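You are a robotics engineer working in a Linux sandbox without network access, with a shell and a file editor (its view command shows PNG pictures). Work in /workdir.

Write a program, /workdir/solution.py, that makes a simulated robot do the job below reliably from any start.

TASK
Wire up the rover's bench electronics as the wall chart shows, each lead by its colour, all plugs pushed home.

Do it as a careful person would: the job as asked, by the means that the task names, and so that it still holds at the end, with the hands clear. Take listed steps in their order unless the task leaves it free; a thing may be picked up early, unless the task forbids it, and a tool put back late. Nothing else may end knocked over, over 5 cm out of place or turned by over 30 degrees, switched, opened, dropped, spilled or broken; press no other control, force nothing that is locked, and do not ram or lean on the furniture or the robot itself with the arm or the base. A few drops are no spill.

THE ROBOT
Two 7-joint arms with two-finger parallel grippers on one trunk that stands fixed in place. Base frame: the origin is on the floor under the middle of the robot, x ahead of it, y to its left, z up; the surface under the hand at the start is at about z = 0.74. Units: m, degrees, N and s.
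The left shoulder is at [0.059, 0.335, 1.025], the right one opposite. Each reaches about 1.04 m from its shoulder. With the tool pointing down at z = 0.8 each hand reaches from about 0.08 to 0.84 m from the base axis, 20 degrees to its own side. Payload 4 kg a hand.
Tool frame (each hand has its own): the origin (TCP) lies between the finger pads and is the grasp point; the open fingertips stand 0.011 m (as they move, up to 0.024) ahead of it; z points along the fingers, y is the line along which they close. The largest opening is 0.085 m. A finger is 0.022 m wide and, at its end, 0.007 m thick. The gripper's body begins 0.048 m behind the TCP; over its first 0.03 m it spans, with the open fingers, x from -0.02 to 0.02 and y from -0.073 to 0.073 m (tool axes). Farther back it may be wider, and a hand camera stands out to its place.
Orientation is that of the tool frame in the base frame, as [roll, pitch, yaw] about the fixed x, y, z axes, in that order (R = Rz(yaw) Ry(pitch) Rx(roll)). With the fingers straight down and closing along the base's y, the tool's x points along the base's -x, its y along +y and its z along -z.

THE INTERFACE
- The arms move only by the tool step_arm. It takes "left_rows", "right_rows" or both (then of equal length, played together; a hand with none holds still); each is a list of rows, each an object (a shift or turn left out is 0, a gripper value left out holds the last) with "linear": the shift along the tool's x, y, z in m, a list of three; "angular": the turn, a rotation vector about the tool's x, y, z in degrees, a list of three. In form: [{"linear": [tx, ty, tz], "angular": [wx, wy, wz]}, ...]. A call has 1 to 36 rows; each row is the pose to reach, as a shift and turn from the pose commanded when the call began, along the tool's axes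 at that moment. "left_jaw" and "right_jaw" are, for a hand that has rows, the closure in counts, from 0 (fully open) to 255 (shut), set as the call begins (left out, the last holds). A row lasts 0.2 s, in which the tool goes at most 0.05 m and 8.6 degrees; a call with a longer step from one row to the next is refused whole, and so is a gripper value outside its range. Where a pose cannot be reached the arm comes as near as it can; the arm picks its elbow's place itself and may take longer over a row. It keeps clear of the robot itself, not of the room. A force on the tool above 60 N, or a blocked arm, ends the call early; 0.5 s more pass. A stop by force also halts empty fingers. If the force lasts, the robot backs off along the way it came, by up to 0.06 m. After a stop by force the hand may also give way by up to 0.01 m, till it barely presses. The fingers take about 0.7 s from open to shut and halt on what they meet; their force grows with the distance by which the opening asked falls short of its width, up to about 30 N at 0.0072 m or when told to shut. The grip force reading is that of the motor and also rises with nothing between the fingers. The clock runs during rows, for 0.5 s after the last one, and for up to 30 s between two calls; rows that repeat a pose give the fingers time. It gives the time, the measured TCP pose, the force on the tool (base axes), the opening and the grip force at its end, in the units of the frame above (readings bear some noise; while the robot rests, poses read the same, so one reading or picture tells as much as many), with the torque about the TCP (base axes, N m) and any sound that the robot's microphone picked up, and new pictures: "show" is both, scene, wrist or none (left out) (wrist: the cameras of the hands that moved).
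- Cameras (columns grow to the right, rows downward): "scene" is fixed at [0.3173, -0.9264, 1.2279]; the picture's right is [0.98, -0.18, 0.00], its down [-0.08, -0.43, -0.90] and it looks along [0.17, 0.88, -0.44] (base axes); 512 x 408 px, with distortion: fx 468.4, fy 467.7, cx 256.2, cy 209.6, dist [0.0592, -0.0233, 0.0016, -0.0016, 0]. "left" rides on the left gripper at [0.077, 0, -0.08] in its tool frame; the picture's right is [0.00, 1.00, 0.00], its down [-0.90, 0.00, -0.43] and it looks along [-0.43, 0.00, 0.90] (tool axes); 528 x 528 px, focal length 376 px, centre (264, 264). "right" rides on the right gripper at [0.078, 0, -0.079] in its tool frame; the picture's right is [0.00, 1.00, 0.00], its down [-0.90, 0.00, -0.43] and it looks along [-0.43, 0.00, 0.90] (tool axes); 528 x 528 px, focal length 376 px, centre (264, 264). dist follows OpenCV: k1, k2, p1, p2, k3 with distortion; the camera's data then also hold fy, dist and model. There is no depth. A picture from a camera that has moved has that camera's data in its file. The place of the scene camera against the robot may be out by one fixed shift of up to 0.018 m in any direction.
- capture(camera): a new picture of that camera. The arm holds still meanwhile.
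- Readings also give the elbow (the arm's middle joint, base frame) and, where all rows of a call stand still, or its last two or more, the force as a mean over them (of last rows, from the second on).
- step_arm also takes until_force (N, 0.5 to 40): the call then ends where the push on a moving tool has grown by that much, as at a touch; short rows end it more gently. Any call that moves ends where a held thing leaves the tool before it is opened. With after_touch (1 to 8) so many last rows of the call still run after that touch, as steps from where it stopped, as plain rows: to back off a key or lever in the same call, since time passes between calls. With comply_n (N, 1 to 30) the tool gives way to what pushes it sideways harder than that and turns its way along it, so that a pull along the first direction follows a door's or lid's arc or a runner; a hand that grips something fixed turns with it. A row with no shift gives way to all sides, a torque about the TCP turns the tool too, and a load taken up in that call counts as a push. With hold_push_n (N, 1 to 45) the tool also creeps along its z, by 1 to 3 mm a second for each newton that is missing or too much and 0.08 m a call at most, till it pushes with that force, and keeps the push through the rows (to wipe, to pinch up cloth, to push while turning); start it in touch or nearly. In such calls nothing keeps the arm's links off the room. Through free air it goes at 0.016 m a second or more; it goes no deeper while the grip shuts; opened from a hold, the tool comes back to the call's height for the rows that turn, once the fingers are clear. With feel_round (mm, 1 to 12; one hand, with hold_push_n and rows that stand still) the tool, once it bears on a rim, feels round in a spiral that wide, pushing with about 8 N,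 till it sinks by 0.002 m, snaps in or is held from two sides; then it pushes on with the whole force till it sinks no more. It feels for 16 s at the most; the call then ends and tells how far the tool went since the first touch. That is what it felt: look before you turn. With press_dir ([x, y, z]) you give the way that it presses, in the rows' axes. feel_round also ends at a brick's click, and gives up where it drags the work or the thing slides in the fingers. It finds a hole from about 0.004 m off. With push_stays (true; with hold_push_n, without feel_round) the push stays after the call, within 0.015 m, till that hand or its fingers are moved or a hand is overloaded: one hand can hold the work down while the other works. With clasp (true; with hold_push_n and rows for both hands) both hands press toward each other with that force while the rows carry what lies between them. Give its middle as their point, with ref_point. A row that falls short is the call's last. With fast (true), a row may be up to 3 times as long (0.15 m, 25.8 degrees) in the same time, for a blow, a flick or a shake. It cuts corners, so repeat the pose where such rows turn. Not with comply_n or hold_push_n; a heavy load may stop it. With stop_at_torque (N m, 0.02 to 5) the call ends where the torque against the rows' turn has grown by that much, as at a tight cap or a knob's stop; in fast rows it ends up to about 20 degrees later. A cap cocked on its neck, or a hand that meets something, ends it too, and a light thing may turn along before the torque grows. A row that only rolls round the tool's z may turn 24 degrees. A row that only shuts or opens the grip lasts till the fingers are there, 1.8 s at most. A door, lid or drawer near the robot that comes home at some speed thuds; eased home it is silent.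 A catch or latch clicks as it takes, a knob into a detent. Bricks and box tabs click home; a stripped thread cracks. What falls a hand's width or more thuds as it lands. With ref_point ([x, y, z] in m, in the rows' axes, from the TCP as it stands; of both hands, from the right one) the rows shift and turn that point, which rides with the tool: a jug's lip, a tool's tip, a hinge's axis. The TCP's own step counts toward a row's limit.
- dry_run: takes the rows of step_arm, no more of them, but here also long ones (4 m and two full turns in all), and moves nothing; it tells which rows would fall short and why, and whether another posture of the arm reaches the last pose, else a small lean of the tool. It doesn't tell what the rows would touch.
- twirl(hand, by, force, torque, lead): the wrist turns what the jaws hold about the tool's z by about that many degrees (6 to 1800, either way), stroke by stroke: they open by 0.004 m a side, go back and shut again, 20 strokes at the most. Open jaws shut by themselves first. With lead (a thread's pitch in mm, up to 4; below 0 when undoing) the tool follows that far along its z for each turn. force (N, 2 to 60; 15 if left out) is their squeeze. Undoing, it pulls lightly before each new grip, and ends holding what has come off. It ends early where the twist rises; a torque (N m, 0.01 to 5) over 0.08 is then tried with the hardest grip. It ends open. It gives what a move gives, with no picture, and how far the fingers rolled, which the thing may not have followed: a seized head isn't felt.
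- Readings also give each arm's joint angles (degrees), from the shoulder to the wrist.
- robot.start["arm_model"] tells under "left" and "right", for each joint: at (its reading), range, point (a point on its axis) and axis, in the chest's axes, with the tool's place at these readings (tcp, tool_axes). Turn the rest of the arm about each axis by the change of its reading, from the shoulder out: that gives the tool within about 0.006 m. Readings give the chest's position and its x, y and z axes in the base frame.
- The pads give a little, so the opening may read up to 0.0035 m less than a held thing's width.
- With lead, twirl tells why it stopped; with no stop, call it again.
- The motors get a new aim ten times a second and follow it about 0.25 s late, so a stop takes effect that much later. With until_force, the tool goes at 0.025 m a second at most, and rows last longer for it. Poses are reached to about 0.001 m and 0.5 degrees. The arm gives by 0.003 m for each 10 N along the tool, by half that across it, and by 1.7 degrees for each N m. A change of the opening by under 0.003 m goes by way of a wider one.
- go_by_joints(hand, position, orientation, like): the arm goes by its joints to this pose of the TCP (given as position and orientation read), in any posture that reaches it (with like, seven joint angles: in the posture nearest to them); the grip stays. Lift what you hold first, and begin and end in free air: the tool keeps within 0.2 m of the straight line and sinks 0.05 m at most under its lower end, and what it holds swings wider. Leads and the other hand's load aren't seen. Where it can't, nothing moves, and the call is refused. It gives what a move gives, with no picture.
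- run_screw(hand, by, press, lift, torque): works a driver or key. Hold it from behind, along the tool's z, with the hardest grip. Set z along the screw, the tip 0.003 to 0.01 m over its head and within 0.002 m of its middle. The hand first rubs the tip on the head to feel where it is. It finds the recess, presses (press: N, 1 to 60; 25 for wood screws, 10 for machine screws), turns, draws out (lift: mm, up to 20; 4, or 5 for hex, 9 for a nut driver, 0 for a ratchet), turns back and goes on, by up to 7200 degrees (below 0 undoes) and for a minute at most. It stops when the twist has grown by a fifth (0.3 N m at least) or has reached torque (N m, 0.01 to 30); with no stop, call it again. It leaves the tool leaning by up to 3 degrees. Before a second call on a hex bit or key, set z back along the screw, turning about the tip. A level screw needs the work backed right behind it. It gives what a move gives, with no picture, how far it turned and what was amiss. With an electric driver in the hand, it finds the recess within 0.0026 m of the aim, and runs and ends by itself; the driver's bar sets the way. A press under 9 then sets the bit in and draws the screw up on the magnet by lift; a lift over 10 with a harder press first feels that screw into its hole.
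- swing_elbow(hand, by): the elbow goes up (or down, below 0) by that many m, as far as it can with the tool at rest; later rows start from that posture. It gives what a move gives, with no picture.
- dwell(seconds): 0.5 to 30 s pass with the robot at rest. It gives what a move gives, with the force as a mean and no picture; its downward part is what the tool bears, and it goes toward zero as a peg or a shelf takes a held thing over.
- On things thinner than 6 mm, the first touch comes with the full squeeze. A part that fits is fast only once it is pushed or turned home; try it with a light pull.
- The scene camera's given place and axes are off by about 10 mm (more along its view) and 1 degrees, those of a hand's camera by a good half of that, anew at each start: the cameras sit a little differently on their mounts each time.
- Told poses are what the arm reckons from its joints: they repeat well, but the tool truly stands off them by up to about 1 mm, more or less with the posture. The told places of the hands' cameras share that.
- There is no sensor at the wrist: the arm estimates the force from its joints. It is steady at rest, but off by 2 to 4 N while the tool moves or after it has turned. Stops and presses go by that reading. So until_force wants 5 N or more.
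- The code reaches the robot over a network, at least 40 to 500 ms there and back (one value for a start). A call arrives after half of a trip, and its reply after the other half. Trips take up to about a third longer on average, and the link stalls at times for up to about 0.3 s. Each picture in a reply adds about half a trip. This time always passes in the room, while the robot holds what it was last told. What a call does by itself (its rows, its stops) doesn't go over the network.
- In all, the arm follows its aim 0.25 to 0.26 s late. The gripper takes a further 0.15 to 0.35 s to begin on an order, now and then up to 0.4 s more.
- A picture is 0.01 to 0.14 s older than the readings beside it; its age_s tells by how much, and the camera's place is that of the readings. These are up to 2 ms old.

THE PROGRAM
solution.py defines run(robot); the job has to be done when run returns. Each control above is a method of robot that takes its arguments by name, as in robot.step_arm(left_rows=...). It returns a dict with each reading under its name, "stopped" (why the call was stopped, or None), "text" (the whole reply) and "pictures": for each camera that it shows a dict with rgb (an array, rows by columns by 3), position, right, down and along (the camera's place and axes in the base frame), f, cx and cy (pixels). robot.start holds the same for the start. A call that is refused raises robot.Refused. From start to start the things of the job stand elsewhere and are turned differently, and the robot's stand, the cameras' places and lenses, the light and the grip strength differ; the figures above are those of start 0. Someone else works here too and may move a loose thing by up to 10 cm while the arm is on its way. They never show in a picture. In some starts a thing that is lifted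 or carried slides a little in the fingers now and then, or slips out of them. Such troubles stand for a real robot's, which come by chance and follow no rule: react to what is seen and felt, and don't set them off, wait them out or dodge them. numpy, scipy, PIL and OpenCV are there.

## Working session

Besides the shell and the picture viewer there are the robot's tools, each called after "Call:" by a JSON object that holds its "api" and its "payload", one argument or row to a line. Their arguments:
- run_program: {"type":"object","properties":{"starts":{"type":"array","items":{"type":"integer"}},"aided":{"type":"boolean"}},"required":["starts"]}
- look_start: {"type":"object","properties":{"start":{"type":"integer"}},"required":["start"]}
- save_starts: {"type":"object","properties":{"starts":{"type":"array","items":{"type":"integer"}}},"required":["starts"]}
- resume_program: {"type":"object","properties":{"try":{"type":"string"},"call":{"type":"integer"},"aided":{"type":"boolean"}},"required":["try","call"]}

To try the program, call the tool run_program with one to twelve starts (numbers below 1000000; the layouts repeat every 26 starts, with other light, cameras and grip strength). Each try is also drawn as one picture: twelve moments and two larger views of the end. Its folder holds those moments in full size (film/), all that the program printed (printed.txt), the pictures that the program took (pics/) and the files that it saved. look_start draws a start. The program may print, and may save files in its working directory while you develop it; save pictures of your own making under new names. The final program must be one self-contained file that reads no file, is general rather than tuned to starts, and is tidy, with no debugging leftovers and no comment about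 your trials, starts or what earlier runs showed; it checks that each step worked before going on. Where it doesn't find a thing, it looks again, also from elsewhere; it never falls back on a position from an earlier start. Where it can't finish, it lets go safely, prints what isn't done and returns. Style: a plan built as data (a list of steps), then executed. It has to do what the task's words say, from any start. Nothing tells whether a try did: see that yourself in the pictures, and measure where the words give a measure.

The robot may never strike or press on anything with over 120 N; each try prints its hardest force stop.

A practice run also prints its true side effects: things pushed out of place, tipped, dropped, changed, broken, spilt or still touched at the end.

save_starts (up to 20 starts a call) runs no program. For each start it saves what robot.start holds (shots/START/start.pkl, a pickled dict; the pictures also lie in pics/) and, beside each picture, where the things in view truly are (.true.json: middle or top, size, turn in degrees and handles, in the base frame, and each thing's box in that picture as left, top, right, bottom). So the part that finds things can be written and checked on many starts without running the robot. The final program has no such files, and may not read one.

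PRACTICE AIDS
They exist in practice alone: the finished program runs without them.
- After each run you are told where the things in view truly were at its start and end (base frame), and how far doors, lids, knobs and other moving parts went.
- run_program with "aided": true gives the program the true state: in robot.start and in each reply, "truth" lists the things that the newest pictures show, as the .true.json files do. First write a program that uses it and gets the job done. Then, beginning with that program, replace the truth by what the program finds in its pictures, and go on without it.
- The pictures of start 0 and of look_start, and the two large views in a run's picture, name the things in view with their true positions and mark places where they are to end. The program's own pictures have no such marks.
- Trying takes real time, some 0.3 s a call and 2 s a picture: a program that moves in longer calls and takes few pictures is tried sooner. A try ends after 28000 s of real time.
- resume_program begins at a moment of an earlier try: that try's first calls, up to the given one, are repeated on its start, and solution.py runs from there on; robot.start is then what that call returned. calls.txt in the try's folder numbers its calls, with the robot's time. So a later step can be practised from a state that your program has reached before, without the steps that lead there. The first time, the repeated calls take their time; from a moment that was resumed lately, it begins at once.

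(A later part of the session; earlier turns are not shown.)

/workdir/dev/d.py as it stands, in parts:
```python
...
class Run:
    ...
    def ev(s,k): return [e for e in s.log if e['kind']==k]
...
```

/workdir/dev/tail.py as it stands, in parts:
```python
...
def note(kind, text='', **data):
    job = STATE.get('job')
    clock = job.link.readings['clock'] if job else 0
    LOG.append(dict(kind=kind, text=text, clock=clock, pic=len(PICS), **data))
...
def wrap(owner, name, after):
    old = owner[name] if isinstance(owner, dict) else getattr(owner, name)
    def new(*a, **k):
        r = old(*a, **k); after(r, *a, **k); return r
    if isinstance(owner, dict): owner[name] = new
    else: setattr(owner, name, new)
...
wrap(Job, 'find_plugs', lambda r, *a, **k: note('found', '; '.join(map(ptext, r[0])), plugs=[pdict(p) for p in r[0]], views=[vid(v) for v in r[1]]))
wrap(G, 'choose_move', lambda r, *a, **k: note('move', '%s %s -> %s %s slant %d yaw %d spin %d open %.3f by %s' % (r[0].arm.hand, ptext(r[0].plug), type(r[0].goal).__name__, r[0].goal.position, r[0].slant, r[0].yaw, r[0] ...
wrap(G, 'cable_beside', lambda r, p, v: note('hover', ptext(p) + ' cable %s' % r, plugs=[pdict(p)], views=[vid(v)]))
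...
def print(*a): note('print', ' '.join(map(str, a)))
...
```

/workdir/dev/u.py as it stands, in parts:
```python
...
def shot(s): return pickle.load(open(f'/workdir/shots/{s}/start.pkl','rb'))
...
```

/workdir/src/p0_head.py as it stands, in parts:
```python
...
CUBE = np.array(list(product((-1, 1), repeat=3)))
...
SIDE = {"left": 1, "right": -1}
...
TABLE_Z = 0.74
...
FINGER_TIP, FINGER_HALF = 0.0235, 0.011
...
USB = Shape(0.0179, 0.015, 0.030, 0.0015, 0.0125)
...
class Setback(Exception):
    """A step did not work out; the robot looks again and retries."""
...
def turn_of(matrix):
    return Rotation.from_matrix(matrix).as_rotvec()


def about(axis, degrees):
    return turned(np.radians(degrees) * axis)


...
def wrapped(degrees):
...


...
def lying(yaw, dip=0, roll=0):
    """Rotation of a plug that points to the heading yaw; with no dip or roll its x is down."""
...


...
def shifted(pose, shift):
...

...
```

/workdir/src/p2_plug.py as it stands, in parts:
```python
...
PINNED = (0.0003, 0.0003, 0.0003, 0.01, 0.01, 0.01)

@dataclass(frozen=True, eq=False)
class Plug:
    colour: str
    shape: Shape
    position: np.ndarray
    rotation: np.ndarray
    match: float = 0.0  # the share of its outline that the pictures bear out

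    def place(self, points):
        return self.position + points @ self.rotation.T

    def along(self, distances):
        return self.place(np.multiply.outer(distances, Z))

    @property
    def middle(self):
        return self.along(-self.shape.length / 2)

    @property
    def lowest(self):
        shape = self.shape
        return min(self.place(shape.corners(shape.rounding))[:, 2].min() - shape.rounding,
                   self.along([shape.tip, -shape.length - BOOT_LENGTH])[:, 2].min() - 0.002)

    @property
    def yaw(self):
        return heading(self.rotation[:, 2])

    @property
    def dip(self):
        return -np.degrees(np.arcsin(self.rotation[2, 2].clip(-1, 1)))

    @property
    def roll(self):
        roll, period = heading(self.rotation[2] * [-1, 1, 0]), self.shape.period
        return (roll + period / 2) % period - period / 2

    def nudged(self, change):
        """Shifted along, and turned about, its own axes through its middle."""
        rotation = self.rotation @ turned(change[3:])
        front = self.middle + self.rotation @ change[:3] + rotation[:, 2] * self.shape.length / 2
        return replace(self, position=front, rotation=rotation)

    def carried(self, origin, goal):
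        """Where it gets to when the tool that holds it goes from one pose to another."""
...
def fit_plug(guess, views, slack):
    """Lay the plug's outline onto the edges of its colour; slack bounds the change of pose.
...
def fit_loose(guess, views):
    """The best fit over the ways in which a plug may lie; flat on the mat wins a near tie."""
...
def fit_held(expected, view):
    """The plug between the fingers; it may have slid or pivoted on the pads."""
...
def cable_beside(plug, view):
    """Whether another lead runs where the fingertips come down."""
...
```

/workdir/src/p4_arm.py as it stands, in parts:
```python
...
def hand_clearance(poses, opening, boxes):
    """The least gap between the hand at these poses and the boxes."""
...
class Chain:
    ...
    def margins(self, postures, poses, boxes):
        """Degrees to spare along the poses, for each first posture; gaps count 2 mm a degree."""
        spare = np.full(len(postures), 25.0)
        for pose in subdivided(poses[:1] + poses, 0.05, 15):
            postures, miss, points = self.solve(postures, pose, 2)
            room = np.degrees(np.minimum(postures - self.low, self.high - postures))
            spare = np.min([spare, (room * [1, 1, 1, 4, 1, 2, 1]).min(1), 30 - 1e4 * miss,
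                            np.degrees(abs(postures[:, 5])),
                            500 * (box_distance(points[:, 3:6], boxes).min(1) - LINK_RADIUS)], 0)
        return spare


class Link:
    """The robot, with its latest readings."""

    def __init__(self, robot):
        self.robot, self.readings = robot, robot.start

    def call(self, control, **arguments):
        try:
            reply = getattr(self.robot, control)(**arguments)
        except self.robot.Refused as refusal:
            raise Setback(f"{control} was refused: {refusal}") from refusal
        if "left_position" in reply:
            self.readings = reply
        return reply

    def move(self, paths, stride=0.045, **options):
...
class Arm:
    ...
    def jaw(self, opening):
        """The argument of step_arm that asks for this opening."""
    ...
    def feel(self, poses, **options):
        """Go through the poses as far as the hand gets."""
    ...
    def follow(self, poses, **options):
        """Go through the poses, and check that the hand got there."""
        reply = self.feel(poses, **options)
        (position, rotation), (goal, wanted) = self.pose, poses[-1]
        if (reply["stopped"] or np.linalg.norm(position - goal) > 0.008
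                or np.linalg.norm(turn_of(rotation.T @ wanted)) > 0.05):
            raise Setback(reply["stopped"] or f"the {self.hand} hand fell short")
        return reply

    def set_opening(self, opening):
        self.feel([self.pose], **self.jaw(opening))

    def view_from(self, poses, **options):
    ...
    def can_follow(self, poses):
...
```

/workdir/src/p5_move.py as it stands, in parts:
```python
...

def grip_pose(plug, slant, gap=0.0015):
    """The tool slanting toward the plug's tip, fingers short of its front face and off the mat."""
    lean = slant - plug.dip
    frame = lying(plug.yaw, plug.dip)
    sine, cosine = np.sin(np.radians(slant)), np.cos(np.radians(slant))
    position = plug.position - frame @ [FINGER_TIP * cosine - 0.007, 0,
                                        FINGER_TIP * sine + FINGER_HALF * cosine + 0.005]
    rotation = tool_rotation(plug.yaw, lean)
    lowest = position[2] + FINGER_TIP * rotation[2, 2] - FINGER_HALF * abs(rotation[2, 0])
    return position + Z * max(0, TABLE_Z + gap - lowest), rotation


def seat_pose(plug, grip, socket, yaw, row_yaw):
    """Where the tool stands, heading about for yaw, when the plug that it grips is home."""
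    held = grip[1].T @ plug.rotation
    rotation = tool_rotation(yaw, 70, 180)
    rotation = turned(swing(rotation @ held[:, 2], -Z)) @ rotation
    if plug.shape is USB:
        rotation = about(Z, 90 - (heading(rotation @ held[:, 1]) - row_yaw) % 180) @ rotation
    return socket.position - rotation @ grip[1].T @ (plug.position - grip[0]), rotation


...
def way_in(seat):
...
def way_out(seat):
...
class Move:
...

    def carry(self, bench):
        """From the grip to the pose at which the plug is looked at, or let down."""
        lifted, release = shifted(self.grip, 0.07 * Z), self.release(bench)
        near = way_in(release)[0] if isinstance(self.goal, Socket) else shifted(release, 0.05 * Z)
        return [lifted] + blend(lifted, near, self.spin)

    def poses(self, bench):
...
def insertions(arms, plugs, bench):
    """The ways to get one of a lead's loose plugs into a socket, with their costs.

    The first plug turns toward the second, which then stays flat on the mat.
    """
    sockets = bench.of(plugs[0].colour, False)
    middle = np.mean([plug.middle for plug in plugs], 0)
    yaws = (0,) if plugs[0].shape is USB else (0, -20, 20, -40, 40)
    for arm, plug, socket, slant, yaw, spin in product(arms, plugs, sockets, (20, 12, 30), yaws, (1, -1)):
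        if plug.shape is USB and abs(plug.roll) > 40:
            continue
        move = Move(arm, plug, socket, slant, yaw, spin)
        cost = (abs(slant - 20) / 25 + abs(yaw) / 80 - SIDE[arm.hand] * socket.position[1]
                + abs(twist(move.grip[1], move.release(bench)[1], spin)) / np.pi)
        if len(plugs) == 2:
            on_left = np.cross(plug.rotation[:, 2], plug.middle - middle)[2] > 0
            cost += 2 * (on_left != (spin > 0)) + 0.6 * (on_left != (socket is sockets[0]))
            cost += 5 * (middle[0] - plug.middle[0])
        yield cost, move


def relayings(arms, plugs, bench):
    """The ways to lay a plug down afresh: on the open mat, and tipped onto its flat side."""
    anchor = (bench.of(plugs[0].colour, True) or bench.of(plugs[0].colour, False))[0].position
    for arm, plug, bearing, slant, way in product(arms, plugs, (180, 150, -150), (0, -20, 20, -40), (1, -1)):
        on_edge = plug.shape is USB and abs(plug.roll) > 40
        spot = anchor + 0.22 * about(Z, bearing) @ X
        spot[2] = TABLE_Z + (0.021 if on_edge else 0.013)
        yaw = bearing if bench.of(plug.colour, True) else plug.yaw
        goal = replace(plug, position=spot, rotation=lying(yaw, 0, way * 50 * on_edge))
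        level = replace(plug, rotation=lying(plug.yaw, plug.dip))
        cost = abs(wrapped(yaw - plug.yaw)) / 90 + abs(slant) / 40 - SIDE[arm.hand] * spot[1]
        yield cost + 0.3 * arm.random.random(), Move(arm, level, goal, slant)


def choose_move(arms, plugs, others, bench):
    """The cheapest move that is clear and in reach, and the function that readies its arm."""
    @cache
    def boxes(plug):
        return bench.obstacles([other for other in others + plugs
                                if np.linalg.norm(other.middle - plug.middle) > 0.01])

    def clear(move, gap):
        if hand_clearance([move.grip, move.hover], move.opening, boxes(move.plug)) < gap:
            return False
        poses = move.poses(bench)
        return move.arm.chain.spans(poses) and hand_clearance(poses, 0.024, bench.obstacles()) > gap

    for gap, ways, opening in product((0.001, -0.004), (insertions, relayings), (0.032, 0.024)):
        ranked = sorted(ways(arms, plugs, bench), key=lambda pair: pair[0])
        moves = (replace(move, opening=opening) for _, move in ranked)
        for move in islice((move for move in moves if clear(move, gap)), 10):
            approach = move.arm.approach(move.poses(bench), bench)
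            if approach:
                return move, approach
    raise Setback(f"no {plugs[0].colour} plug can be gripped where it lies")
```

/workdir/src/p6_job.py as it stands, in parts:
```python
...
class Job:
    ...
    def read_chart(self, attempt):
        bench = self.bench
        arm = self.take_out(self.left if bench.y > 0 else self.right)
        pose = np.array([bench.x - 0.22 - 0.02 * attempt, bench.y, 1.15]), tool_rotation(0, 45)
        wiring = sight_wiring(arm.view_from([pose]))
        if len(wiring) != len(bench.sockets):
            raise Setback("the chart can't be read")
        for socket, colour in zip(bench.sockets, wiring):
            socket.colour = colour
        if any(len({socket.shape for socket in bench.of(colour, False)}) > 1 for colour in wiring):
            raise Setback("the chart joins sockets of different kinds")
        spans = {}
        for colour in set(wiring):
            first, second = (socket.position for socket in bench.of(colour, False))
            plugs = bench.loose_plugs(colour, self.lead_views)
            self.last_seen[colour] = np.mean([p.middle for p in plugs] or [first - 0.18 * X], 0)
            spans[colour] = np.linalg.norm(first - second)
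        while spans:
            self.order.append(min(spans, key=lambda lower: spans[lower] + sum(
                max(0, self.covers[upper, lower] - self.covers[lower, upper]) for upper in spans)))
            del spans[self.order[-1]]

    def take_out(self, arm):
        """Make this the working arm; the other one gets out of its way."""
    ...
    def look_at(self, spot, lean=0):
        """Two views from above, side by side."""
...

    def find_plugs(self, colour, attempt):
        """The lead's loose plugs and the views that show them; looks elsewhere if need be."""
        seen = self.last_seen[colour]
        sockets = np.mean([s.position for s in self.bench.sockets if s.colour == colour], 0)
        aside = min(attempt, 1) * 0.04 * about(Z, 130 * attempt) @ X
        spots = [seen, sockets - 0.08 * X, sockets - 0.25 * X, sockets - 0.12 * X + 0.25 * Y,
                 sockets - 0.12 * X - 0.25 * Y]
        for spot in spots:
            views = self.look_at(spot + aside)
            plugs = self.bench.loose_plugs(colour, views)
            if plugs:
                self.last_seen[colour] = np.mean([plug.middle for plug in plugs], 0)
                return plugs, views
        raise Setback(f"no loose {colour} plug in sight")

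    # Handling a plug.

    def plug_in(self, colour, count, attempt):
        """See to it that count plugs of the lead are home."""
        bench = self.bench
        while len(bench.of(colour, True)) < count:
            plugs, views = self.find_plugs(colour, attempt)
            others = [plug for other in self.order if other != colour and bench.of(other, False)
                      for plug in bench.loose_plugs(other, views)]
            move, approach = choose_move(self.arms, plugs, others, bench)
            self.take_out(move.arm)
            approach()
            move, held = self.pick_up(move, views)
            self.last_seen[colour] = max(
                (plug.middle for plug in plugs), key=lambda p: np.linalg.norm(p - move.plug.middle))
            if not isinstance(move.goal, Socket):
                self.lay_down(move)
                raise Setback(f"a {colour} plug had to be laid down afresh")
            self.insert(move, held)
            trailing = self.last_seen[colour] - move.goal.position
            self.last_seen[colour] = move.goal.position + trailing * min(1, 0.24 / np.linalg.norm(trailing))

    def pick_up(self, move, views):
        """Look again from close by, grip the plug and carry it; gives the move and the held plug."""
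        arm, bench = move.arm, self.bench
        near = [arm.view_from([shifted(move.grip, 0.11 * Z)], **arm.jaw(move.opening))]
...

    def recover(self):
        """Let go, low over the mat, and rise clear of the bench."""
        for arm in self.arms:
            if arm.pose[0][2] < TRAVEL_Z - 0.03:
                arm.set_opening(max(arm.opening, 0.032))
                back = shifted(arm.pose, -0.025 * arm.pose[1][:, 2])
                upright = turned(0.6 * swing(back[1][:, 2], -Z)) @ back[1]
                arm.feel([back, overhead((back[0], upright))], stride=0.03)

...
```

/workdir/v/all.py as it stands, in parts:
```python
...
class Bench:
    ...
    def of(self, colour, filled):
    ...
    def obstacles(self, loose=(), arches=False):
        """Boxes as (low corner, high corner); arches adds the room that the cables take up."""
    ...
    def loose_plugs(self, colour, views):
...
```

```bash
cd /workdir; python3 - <<'E'
s=open('src/p5_move.py').read()
a=s.index('def grip_pose');b=s.index('def seat_pose')
s=s[:a]+s[b:]
a=s.index('@dataclass(frozen=True, eq=False)\nclass Move');b=s.index('    def carry')
s=s[:a]+'''@dataclass(frozen=True, eq=False)
class Move:
    """One way to take a plug into a socket or, failing that, to a better place on the mat."""
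    arm: Arm
    plug: Plug
    goal: Socket | Plug
    slant: float  # of the fingers toward the plug's tip
    yaw: float = 0  # of the tool at the socket
    spin: int = 0
    flip: float = 0  # 180 puts the camera over the plug's tip instead of over its cable
    back: float = 0.005  # from the plug's front face to the fingers
    gap: float = 0.0015  # from the mat to the fingers
    opening: float = 0.032

    @cached_property
    def squared(self):
        """The plug once the pads have rolled it square; they meet a tipped USB plug half way."""
        plug = self.plug
        tilt = plug.roll / 2 if plug.shape is USB and abs(plug.roll) > 15 and not plug.on_edge else 0
        return replace(plug, rotation=lying(plug.yaw, plug.dip, tilt))

    @cached_property
    def grip(self):
        sine, cosine = np.sin(np.radians(self.slant)), np.cos(np.radians(self.slant))
        position = self.squared.place(-np.array([FINGER_TIP * cosine - 0.007, 0,
                                                 FINGER_TIP * sine + FINGER_HALF * cosine + self.back]))
        rotation = self.squared.rotation @ about(Y, 90 - self.slant) @ about(Z, self.flip)
        tips = position + CUBE * [FINGER_HALF, self.opening / 2 + 0.007, FINGER_TIP] @ rotation.T
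        return position + Z * max(0, TABLE_Z + self.gap - tips[:, 2].min()), rotation

    @property
    def hover(self):
        return shifted(self.grip, 0.045 * Z)

    def release(self, bench):
        if isinstance(self.goal, Socket):
            return seat_pose(self.squared, self.grip, self.goal, self.yaw, bench.yaw)
        turn = self.goal.rotation @ self.squared.rotation.T
        pose = self.goal.position + turn @ (self.grip[0] - self.plug.position), turn @ self.grip[1]
        return shifted(pose, Z * max(0, 0.002 - hand_clearance([pose], 0.028, bench.obstacles())))

'''+s[b:]
s=s.replace("        if plug.shape is USB and abs(plug.roll) > 40:\n            continue","        if plug.on_edge:\n            continue")
s=s.replace("0.6 * (on_left != (socket is sockets[0]))","FAR_SOCKET_COST * (on_left != (socket is sockets[0]))")
a=s.index('def relayings');b=s.index('def choose_move')
s=s[:a]+'''def relayings(arms, plugs, bench):
    """The ways to lay a plug down afresh: on the open mat, and tipped onto its flat side."""
    plugged = bench.of(plugs[0].colour, True)
    anchor = (plugged or bench.of(plugs[0].colour, False))[0].position
    for arm, plug, bearing, slant, flip, back in product(
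            arms, plugs, (180, 150, -150), (0, -20, 20, -40), (0, 180), (0.005, 0.018, 0.032)):
        tipped = plug.on_edge and back < 0.02
        spot = np.r_[(anchor + 0.22 * about(Z, bearing) @ X)[:2], TABLE_Z + 0.013]
        for yaw, roll in product({bearing if plugged else plug.yaw, plug.yaw}, (55, -55) if tipped else (0,)):
            cost = (abs(wrapped(yaw - plug.yaw)) / 180 + abs(wrapped(yaw - bearing)) / 90
                    + abs(slant) / 40 + flip / 300 + 60 * back - SIDE[arm.hand] * spot[1])
            goal = replace(plug, position=spot, rotation=lying(yaw, 0, roll))
            yield cost + 0.3 * arm.random.random(), Move(arm, plug, goal, slant, flip=flip, back=back)


'''+s[b:]
s=s.replace("def seat_pose","FAR_SOCKET_COST = 0.6\n\n\ndef seat_pose")
open('src/p5_move.py','w').write(s)

s=open('src/p2_plug.py').read()
s=s.replace('''    def nudged(''','''    @property
    def on_edge(self):
        return self.shape is USB and abs(self.roll) > 47

    def nudged(''')
open('src/p2_plug.py','w').write(s)

s=open('src/p4_arm.py').read()
s=s.replace('''        self.robot, self.readings = robot, robot.start
''','''        self.robot, self.readings = robot, robot.start
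        self.snaps = 0
''').replace('''            self.readings = reply
''','''            self.readings = reply
        self.snaps += "snap" in str(reply.get("heard"))
''').replace("The robot, with its latest readings.","The robot, with its latest readings and a count of the snaps that it has heard.")
a=s.index('        reply = self.feel(poses, **options)\n');b=s.index('    def set_opening')
s=s[:a]+'''        for way in (poses, poses[-1:]):
            reply = self.feel(way, **options)
            (position, rotation), (goal, wanted) = self.pose, poses[-1]
            miss = np.linalg.norm(position - goal) + 0.15 * np.linalg.norm(turn_of(rotation.T @ wanted))
            if reply["stopped"] or miss > 0.06:
                break
            if miss < 0.008:
                return reply
        raise Setback(reply["stopped"] or f"the {self.hand} hand fell short")

'''+s[b:]
s=s.replace('''spare = np.full(len(postures), 25.0)''','''spare = np.full(len(postures), 24.0)''').replace('''np.degrees(abs(postures[:, 5])),''','''1.3 * np.degrees(abs(postures[:, 5])), 14 + 80 * (points[:, 3, 2] - 1),''')
open('src/p4_arm.py','w').write(s)

s=open('src/p6_job.py').read()
s=s.replace("self.last_seen[colour] = np.mean([p.middle for p in plugs] or [first - 0.18 * X], 0)","self.last_seen[colour] = [plug.middle for plug in plugs]")
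a=s.index('    def find_plugs');b=s.index('    def recover')
s=s[:a]+'''    def find_plugs(self, colour, attempt):
        """The lead's loose plugs and the views that show them; looks elsewhere if need be."""
        spots = self.last_seen[colour]
        if len(spots) == 2 and np.linalg.norm(spots[0] - spots[1]) < 0.15:
            spots = [np.mean(spots, 0)]
        sockets = np.mean([s.position for s in self.bench.sockets if s.colour == colour], 0)
        spots = spots + [sockets + [x, y, 0] for x, y in
                         ((-0.08, 0), (-0.25, 0), (-0.12, 0.25), (-0.12, -0.25), (-0.26, 0.3), (-0.26, -0.3))]
        aside = min(attempt, 1) * 0.04 * about(Z, 130 * attempt) @ X
        views = []
        for tried, spot in enumerate(spots):
            views += self.look_at(spot + aside)
            plugs = self.bench.loose_plugs(colour, views)
            if len(plugs) == len(self.bench.of(colour, False)) or plugs and tried >= 2:
                self.last_seen[colour] = [plug.middle for plug in plugs]
                return plugs, views
        raise Setback(f"no loose {colour} plug in sight")

    # Handling a plug.

    def plug_in(self, colour, count, attempt):
        """See to it that count plugs of the lead are home."""
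        bench = self.bench
        while len(bench.of(colour, True)) < count:
            plugs, views = self.find_plugs(colour, attempt)
            others = [plug for other in self.order if other != colour and bench.of(other, False)
                      for plug in bench.loose_plugs(other, views)]
            move, approach = choose_move(self.arms, plugs, others, bench)
            trailing = [plug.middle - move.goal.position for plug in plugs if plug is not move.plug]
            self.take_out(move.arm)
            approach()
            move = self.aim(move, views)
            held = self.pick_up(move)
            self.last_seen[colour] = [move.goal.position + way * min(1, 0.28 / np.linalg.norm(way))
                                      for way in trailing]
            if not isinstance(move.goal, Socket):
                self.lay_down(move)
                raise Setback(f"a {colour} plug had to be laid down afresh")
            if not self.insert(move, held):
                move.arm.follow(move.carry(bench)[::-1], stride=0.025)
                self.lay_down(replace(move, goal=move.squared))
                raise Setback(f"the {colour} plug did not go home")

    def aim(self, move, views):
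        """Look at the plug from close by, till the fingers hover right over it."""
        arm = move.arm
        near = [arm.view_from([shifted(move.grip, 0.11 * Z)], **arm.jaw(move.opening))]
        for _ in range(3):
            plug = fit_loose(move.plug, views + near)
            if fit_plug(plug, near[-1:], PINNED).match < 0.3:
                raise Setback(f"the {plug.colour} plug is not where it was")
            if plug.on_edge and isinstance(move.goal, Socket):
                raise Setback(f"the {plug.colour} plug lies on its edge")
            move = replace(move, plug=plug, gap=0.005 if cable_beside(plug, near[-1]) else 0.0015)
            if np.linalg.norm(arm.pose[0] - move.hover[0]) < 0.005:
                break
            near.append(arm.view_from([move.hover]))
        if not arm.can_follow(move.poses(self.bench)[1:-1]):
            raise Setback(f"the {arm.hand} arm would fall short")
        return move

    def pick_up(self, move):
        """Grip the plug and carry it; gives the plug as it should be held then."""
        arm, plug = move.arm, move.squared
        arm.follow([shifted(move.grip, 0.02 * Z)], stride=0.015)
        arm.feel([move.grip], until_force=8)
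        if np.linalg.norm(arm.pose[0] - move.grip[0]) > 0.004:
            raise Setback(f"something is in the way beside the {plug.colour} plug")
        arm.set_opening(0)
        if isinstance(move.goal, Socket):
            self.check_grip(arm, plug)
        gripped = arm.pose
        by_edges = arm.opening > plug.shape.width + 0.002
        centring = (gripped[0] - plug.middle) @ plug.rotation[:, 1]
        arm.follow(move.carry(self.bench), stride=0.025)
        return plug.nudged(np.r_[0, centring, 0, 0, 0, by_edges * np.pi / 4]).carried(gripped, arm.pose)

    @staticmethod
    def check_grip(arm, plug):
        widest = plug.shape.width + (0.001 if plug.shape is USB else 0.006)
        if not plug.shape.width - 0.002 < arm.opening < widest:
            raise Setback(f"the {plug.colour} plug is not properly between the fingers")

    def insert(self, move, held):
        """Line the plug up over its socket and press it in; whether it went home."""
        arm, socket, bench = move.arm, move.goal, self.bench
        above = Z * (held.shape.tip + 0.004)
        for _ in range(2):
            self.check_grip(arm, held)
            held, seen_at = fit_held(held, arm.view()), arm.pose
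            seat = seat_pose(held, seen_at, socket, move.yaw, bench.yaw)
            if hand_clearance([seat], arm.opening, bench.obstacles()) < -0.001:
                return False
            view = arm.view_from(way_in(seat)[1:] + [shifted(seat, above)], stride=0.015)
            held, seen_at = fit_held(held.carried(seen_at, arm.pose), view), arm.pose
            seat = seat_pose(held, seen_at, socket, move.yaw, bench.yaw)
            arm.follow([shifted(seat, above)])
            self.check_grip(arm, held)
            if self.press_home(arm, seat, socket):
                socket.filled = True
                arm.set_opening(0.03)
                arm.follow(way_out(arm.pose), stride=0.03)
                return True
            arm.follow([shifted(arm.pose, above)] + way_in(seat)[::-1], stride=0.012)
            held = held.carried(seen_at, arm.pose)
        return False

    def press_home(self, arm, seat, socket):
        """Press down, feeling for the hole, and rock a plug that sticks; whether it snapped in."""
        snaps = self.link.snaps
        for rock in (0, 4, -8):
            if rock:
                turn = about(arm.pose[1][:, 1], rock)
                arm.feel([(socket.position + turn @ (arm.pose[0] - socket.position), turn @ arm.pose[1])])
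            arm.feel([arm.pose] * 10, hold_push_n=24 if rock else 20, feel_round=5,
                     press_dir=(-Z @ arm.pose[1]).tolist())
            if self.link.snaps > snaps or arm.pose[0][2] > seat[0][2] + socket.shape.tip - 0.002:
                break
        return self.link.snaps > snaps

    def lay_down(self, move):
        arm, release = move.arm, move.release(self.bench)
        arm.follow([shifted(release, 0.02 * Z)], stride=0.02)
        arm.feel([release], until_force=6)
        arm.set_opening(0.028)
        self.last_seen[move.plug.colour].append(move.goal.middle)

'''+s[b:]
open('src/p6_job.py','w').write(s)
E
cat > dev/var.py <<'E'
def _vary(r, job, robot):
    global FAR_SOCKET_COST
    if int(round(robot.start['pictures']['scene']['f'] * 10)) % 2: FAR_SOCKET_COST = -0.6
    note('print', 'variant %s' % FAR_SOCKET_COST)
wrap(Job, '__init__', _vary)
E
sed -i "s/slant %d yaw %d spin %d open %.3f by %s/slant %d yaw %d spin %d open %.3f flip %d back %.3f by %s/; s/r\[0\].opening, r\[1\]/r[0].opening, r[0].flip, r[0].back, r[1]/" dev/tail.py
cat > dev/t12.py <<'E'
from d import *
import time
print([(s,int(round(shot(s)['pictures']['scene']['f']*10))%2) for s in range(26)])
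class Rb: Refused=Exception
for st,k,fill in ((22,4,7),(1,3,10)):
    r=Run(11,st);Rb.start=shot(st);job=Job(Rb);B=r.bench();B.sockets[fill].filled=True;e=r.ev('found')[k]
    t=time.time();ps=B.loose_plugs(e['plugs'][0]['colour'],[r.view(i) for i in e['views']]);p=ps[0];print(p.middle,p.yaw,p.dip,p.roll,p.match,time.time()-t)
    m,a=choose_move(job.arms,ps,[],B);print(m.arm.hand,m.goal.position,m.slant,m.flip,m.back,m.opening,time.time()-t)
E
./py dev/t12.py; ./build.sh dev/tail.py dev/var.py
```

```text
[(0, 0), (1, 1), (2, 1), (3, 1), (4, 0), (5, 1), (6, 1), (7, 0), (8, 0), (9, 0), (10, 0), (11, 0), (12, 0), (13, 1), (14, 0), (15, 1), (16, 1), (17, 0), (18, 0), (19, 1), (20, 1), (21, 0), (22, 1), (23, 1), (24, 1), (25, 0)]
[ 0.6813 -0.0669  0.7584] 150.10517488992102 42.73292780472829 9.492954168425463 0.9387381216242003 0.25760650634765625
1406 lines
Traceback (most recent call last):
  File "/workdir/dev/t12.py", line 8, in <module>
    m,a=choose_move(job.arms,ps,[],B);print(m.arm.hand,m.goal.position,m.slant,m.flip,m.back,m.opening,time.time()-t)
        ~~~~~~~~~~~^^^^^^^^^^^^^^^^^^
  File "/workdir/v/all.py", line 1058, in choose_move
    raise Setback(f"no {plugs[0].colour} plug can be gripped where it lies")
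S.Setback: no yellow plug can be gripped where it lies
```

```bash
cd /workdir && ls && ls src dev && wc -l src/*.py solution.py && cat build.sh dev/var.py dev/tail.py
```

```text
build.sh
dev
pics
py
runs
shots
solution.py
src
start0
v
dev:
S.py
base.py
d.py
e1.py
e2.py
e3.py
e4.py
e5.py
ev.py
few.py
fing0.py
kin.py
mont.py
pv.py
rod.py
rodfit.py
show.py
sock0.py
t1.py
t10.py
t11.py
t12.py
t2.py
t3.py
t4.py
t5.py
t6.py
t7.py
t8.py
t9.py
tail.py
u.py
ushape.npy
var.py

src:
p0_head.py
p1_view.py
p2_plug.py
p3_bench.py
p4_arm.py
p5_move.py
p6_job.py
   167 src/p0_head.py
   169 src/p1_view.py
   225 src/p2_plug.py
   111 src/p3_bench.py
   229 src/p4_arm.py
   147 src/p5_move.py
   294 src/p6_job.py
  1406 solution.py
  2748 total
#!/bin/bash
# ./build.sh [extra files...]: concatenates the sources (and extras) into solution.py
cd /workdir; python3 - "$@" <<'P'
import glob,sys
s="\n\n\n".join(open(f).read().strip() for f in sorted(glob.glob('src/p*.py')))+"\n"
for f in sys.argv[1:]: s+=open(f).read()
compile(s,'solution.py','exec');open('solution.py','w').write(s);print(s.count('\n'),'lines')
P
def _vary(r, job, robot):
    global FAR_SOCKET_COST
    if int(round(robot.start['pictures']['scene']['f'] * 10)) % 2: FAR_SOCKET_COST = -0.6
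    note('print', 'variant %s' % FAR_SOCKET_COST)
wrap(Job, '__init__', _vary)


# ---- development logging
import pickle, traceback, time
np.set_printoptions(precision=3, suppress=True, linewidth=200)
LOG, PICS, STATE = [], [], {}
def note(kind, text='', **data):
    job = STATE.get('job')
    clock = job.link.readings['clock'] if job else 0
    LOG.append(dict(kind=kind, text=text, clock=clock, pic=len(PICS), **data))
def pdict(p): return dict(colour=p.colour, usb=p.shape is USB, position=p.position, rotation=p.rotation, match=p.match)
def ptext(p): return '%s %s yaw %.0f dip %.0f roll %.0f m %.2f' % (p.colour, p.middle, p.yaw, p.dip, p.roll, p.match)
def vid(v): return next(i for i, p in enumerate(PICS) if p['rgb'] is v.rgb)
class Spy:
    def __init__(s, robot):
        s.robot, s.start, s.Refused, s.n = robot, robot.start, robot.Refused, 0
        s.keep('start', {}, robot.start)
    def keep(s, name, args, reply):
        for cam, p in (reply.get('pictures') or {}).items(): PICS.append(dict(p, camera=cam, call=s.n))
        note('call', name, n=s.n, args={k: (len(v) if k.endswith('rows') else v) for k, v in args.items()}, reply={k: v for k, v in reply.items() if k != 'pictures'})
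    def __getattr__(s, name):
        def call(**args):
            reply = getattr(s.robot, name)(**args); s.n += 1
            s.keep(name, args, reply); return reply
        return call
def wrap(owner, name, after):
    old = owner[name] if isinstance(owner, dict) else getattr(owner, name)
    def new(*a, **k):
        r = old(*a, **k); after(r, *a, **k); return r
    if isinstance(owner, dict): owner[name] = new
    else: setattr(owner, name, new)
G = globals()
wrap(Job, '__init__', lambda r, job, *a: STATE.update(job=job))
wrap(Job, 'find_plugs', lambda r, *a, **k: note('found', '; '.join(map(ptext, r[0])), plugs=[pdict(p) for p in r[0]], views=[vid(v) for v in r[1]]))
wrap(G, 'choose_move', lambda r, *a, **k: note('move', '%s %s -> %s %s slant %d yaw %d spin %d open %.3f flip %d back %.3f by %s' % (r[0].arm.hand, ptext(r[0].plug), type(r[0].goal).__name__, r[0].goal.position, r[0].slant, r[0].yaw, r[0].spin, r[0].opening, r[0].flip, r[0].back, r[1].func.__name__)))
wrap(G, 'cable_beside', lambda r, p, v: note('hover', ptext(p) + ' cable %s' % r, plugs=[pdict(p)], views=[vid(v)]))
wrap(G, 'fit_held', lambda r, e, v, *a: note('held', 'shift %s turn %s m %.2f' % (((r.middle - e.middle) @ e.rotation * 1e3).round(1), np.degrees(turn_of(e.rotation.T @ r.rotation)).round(1), r.match if r is not e else -1), plugs=[pdict(r)], expected=pdict(e), views=[vid(v)]))
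_print, _run = print, run
def print(*a): note('print', ' '.join(map(str, a)))
def run(robot):
    try: _run(Spy(robot))
    except BaseException: note('print', traceback.format_exc())
    job = STATE['job']
    for p in PICS: p['rgb'] = cv2.imencode('.png', p['rgb'])[1].tobytes()
    pickle.dump(dict(log=LOG, pics=PICS, cal={a.hand: (a.mount, a.gains) for a in job.arms}, order=job.order,
        sockets=[(s.position, s.shape is USB, s.colour, s.filled) for s in job.bench.sockets] if job.bench else []), open('log.pkl', 'wb'))
    _print([e['text'] for e in LOG if e['kind'] == 'print'][-1][-400:])
```

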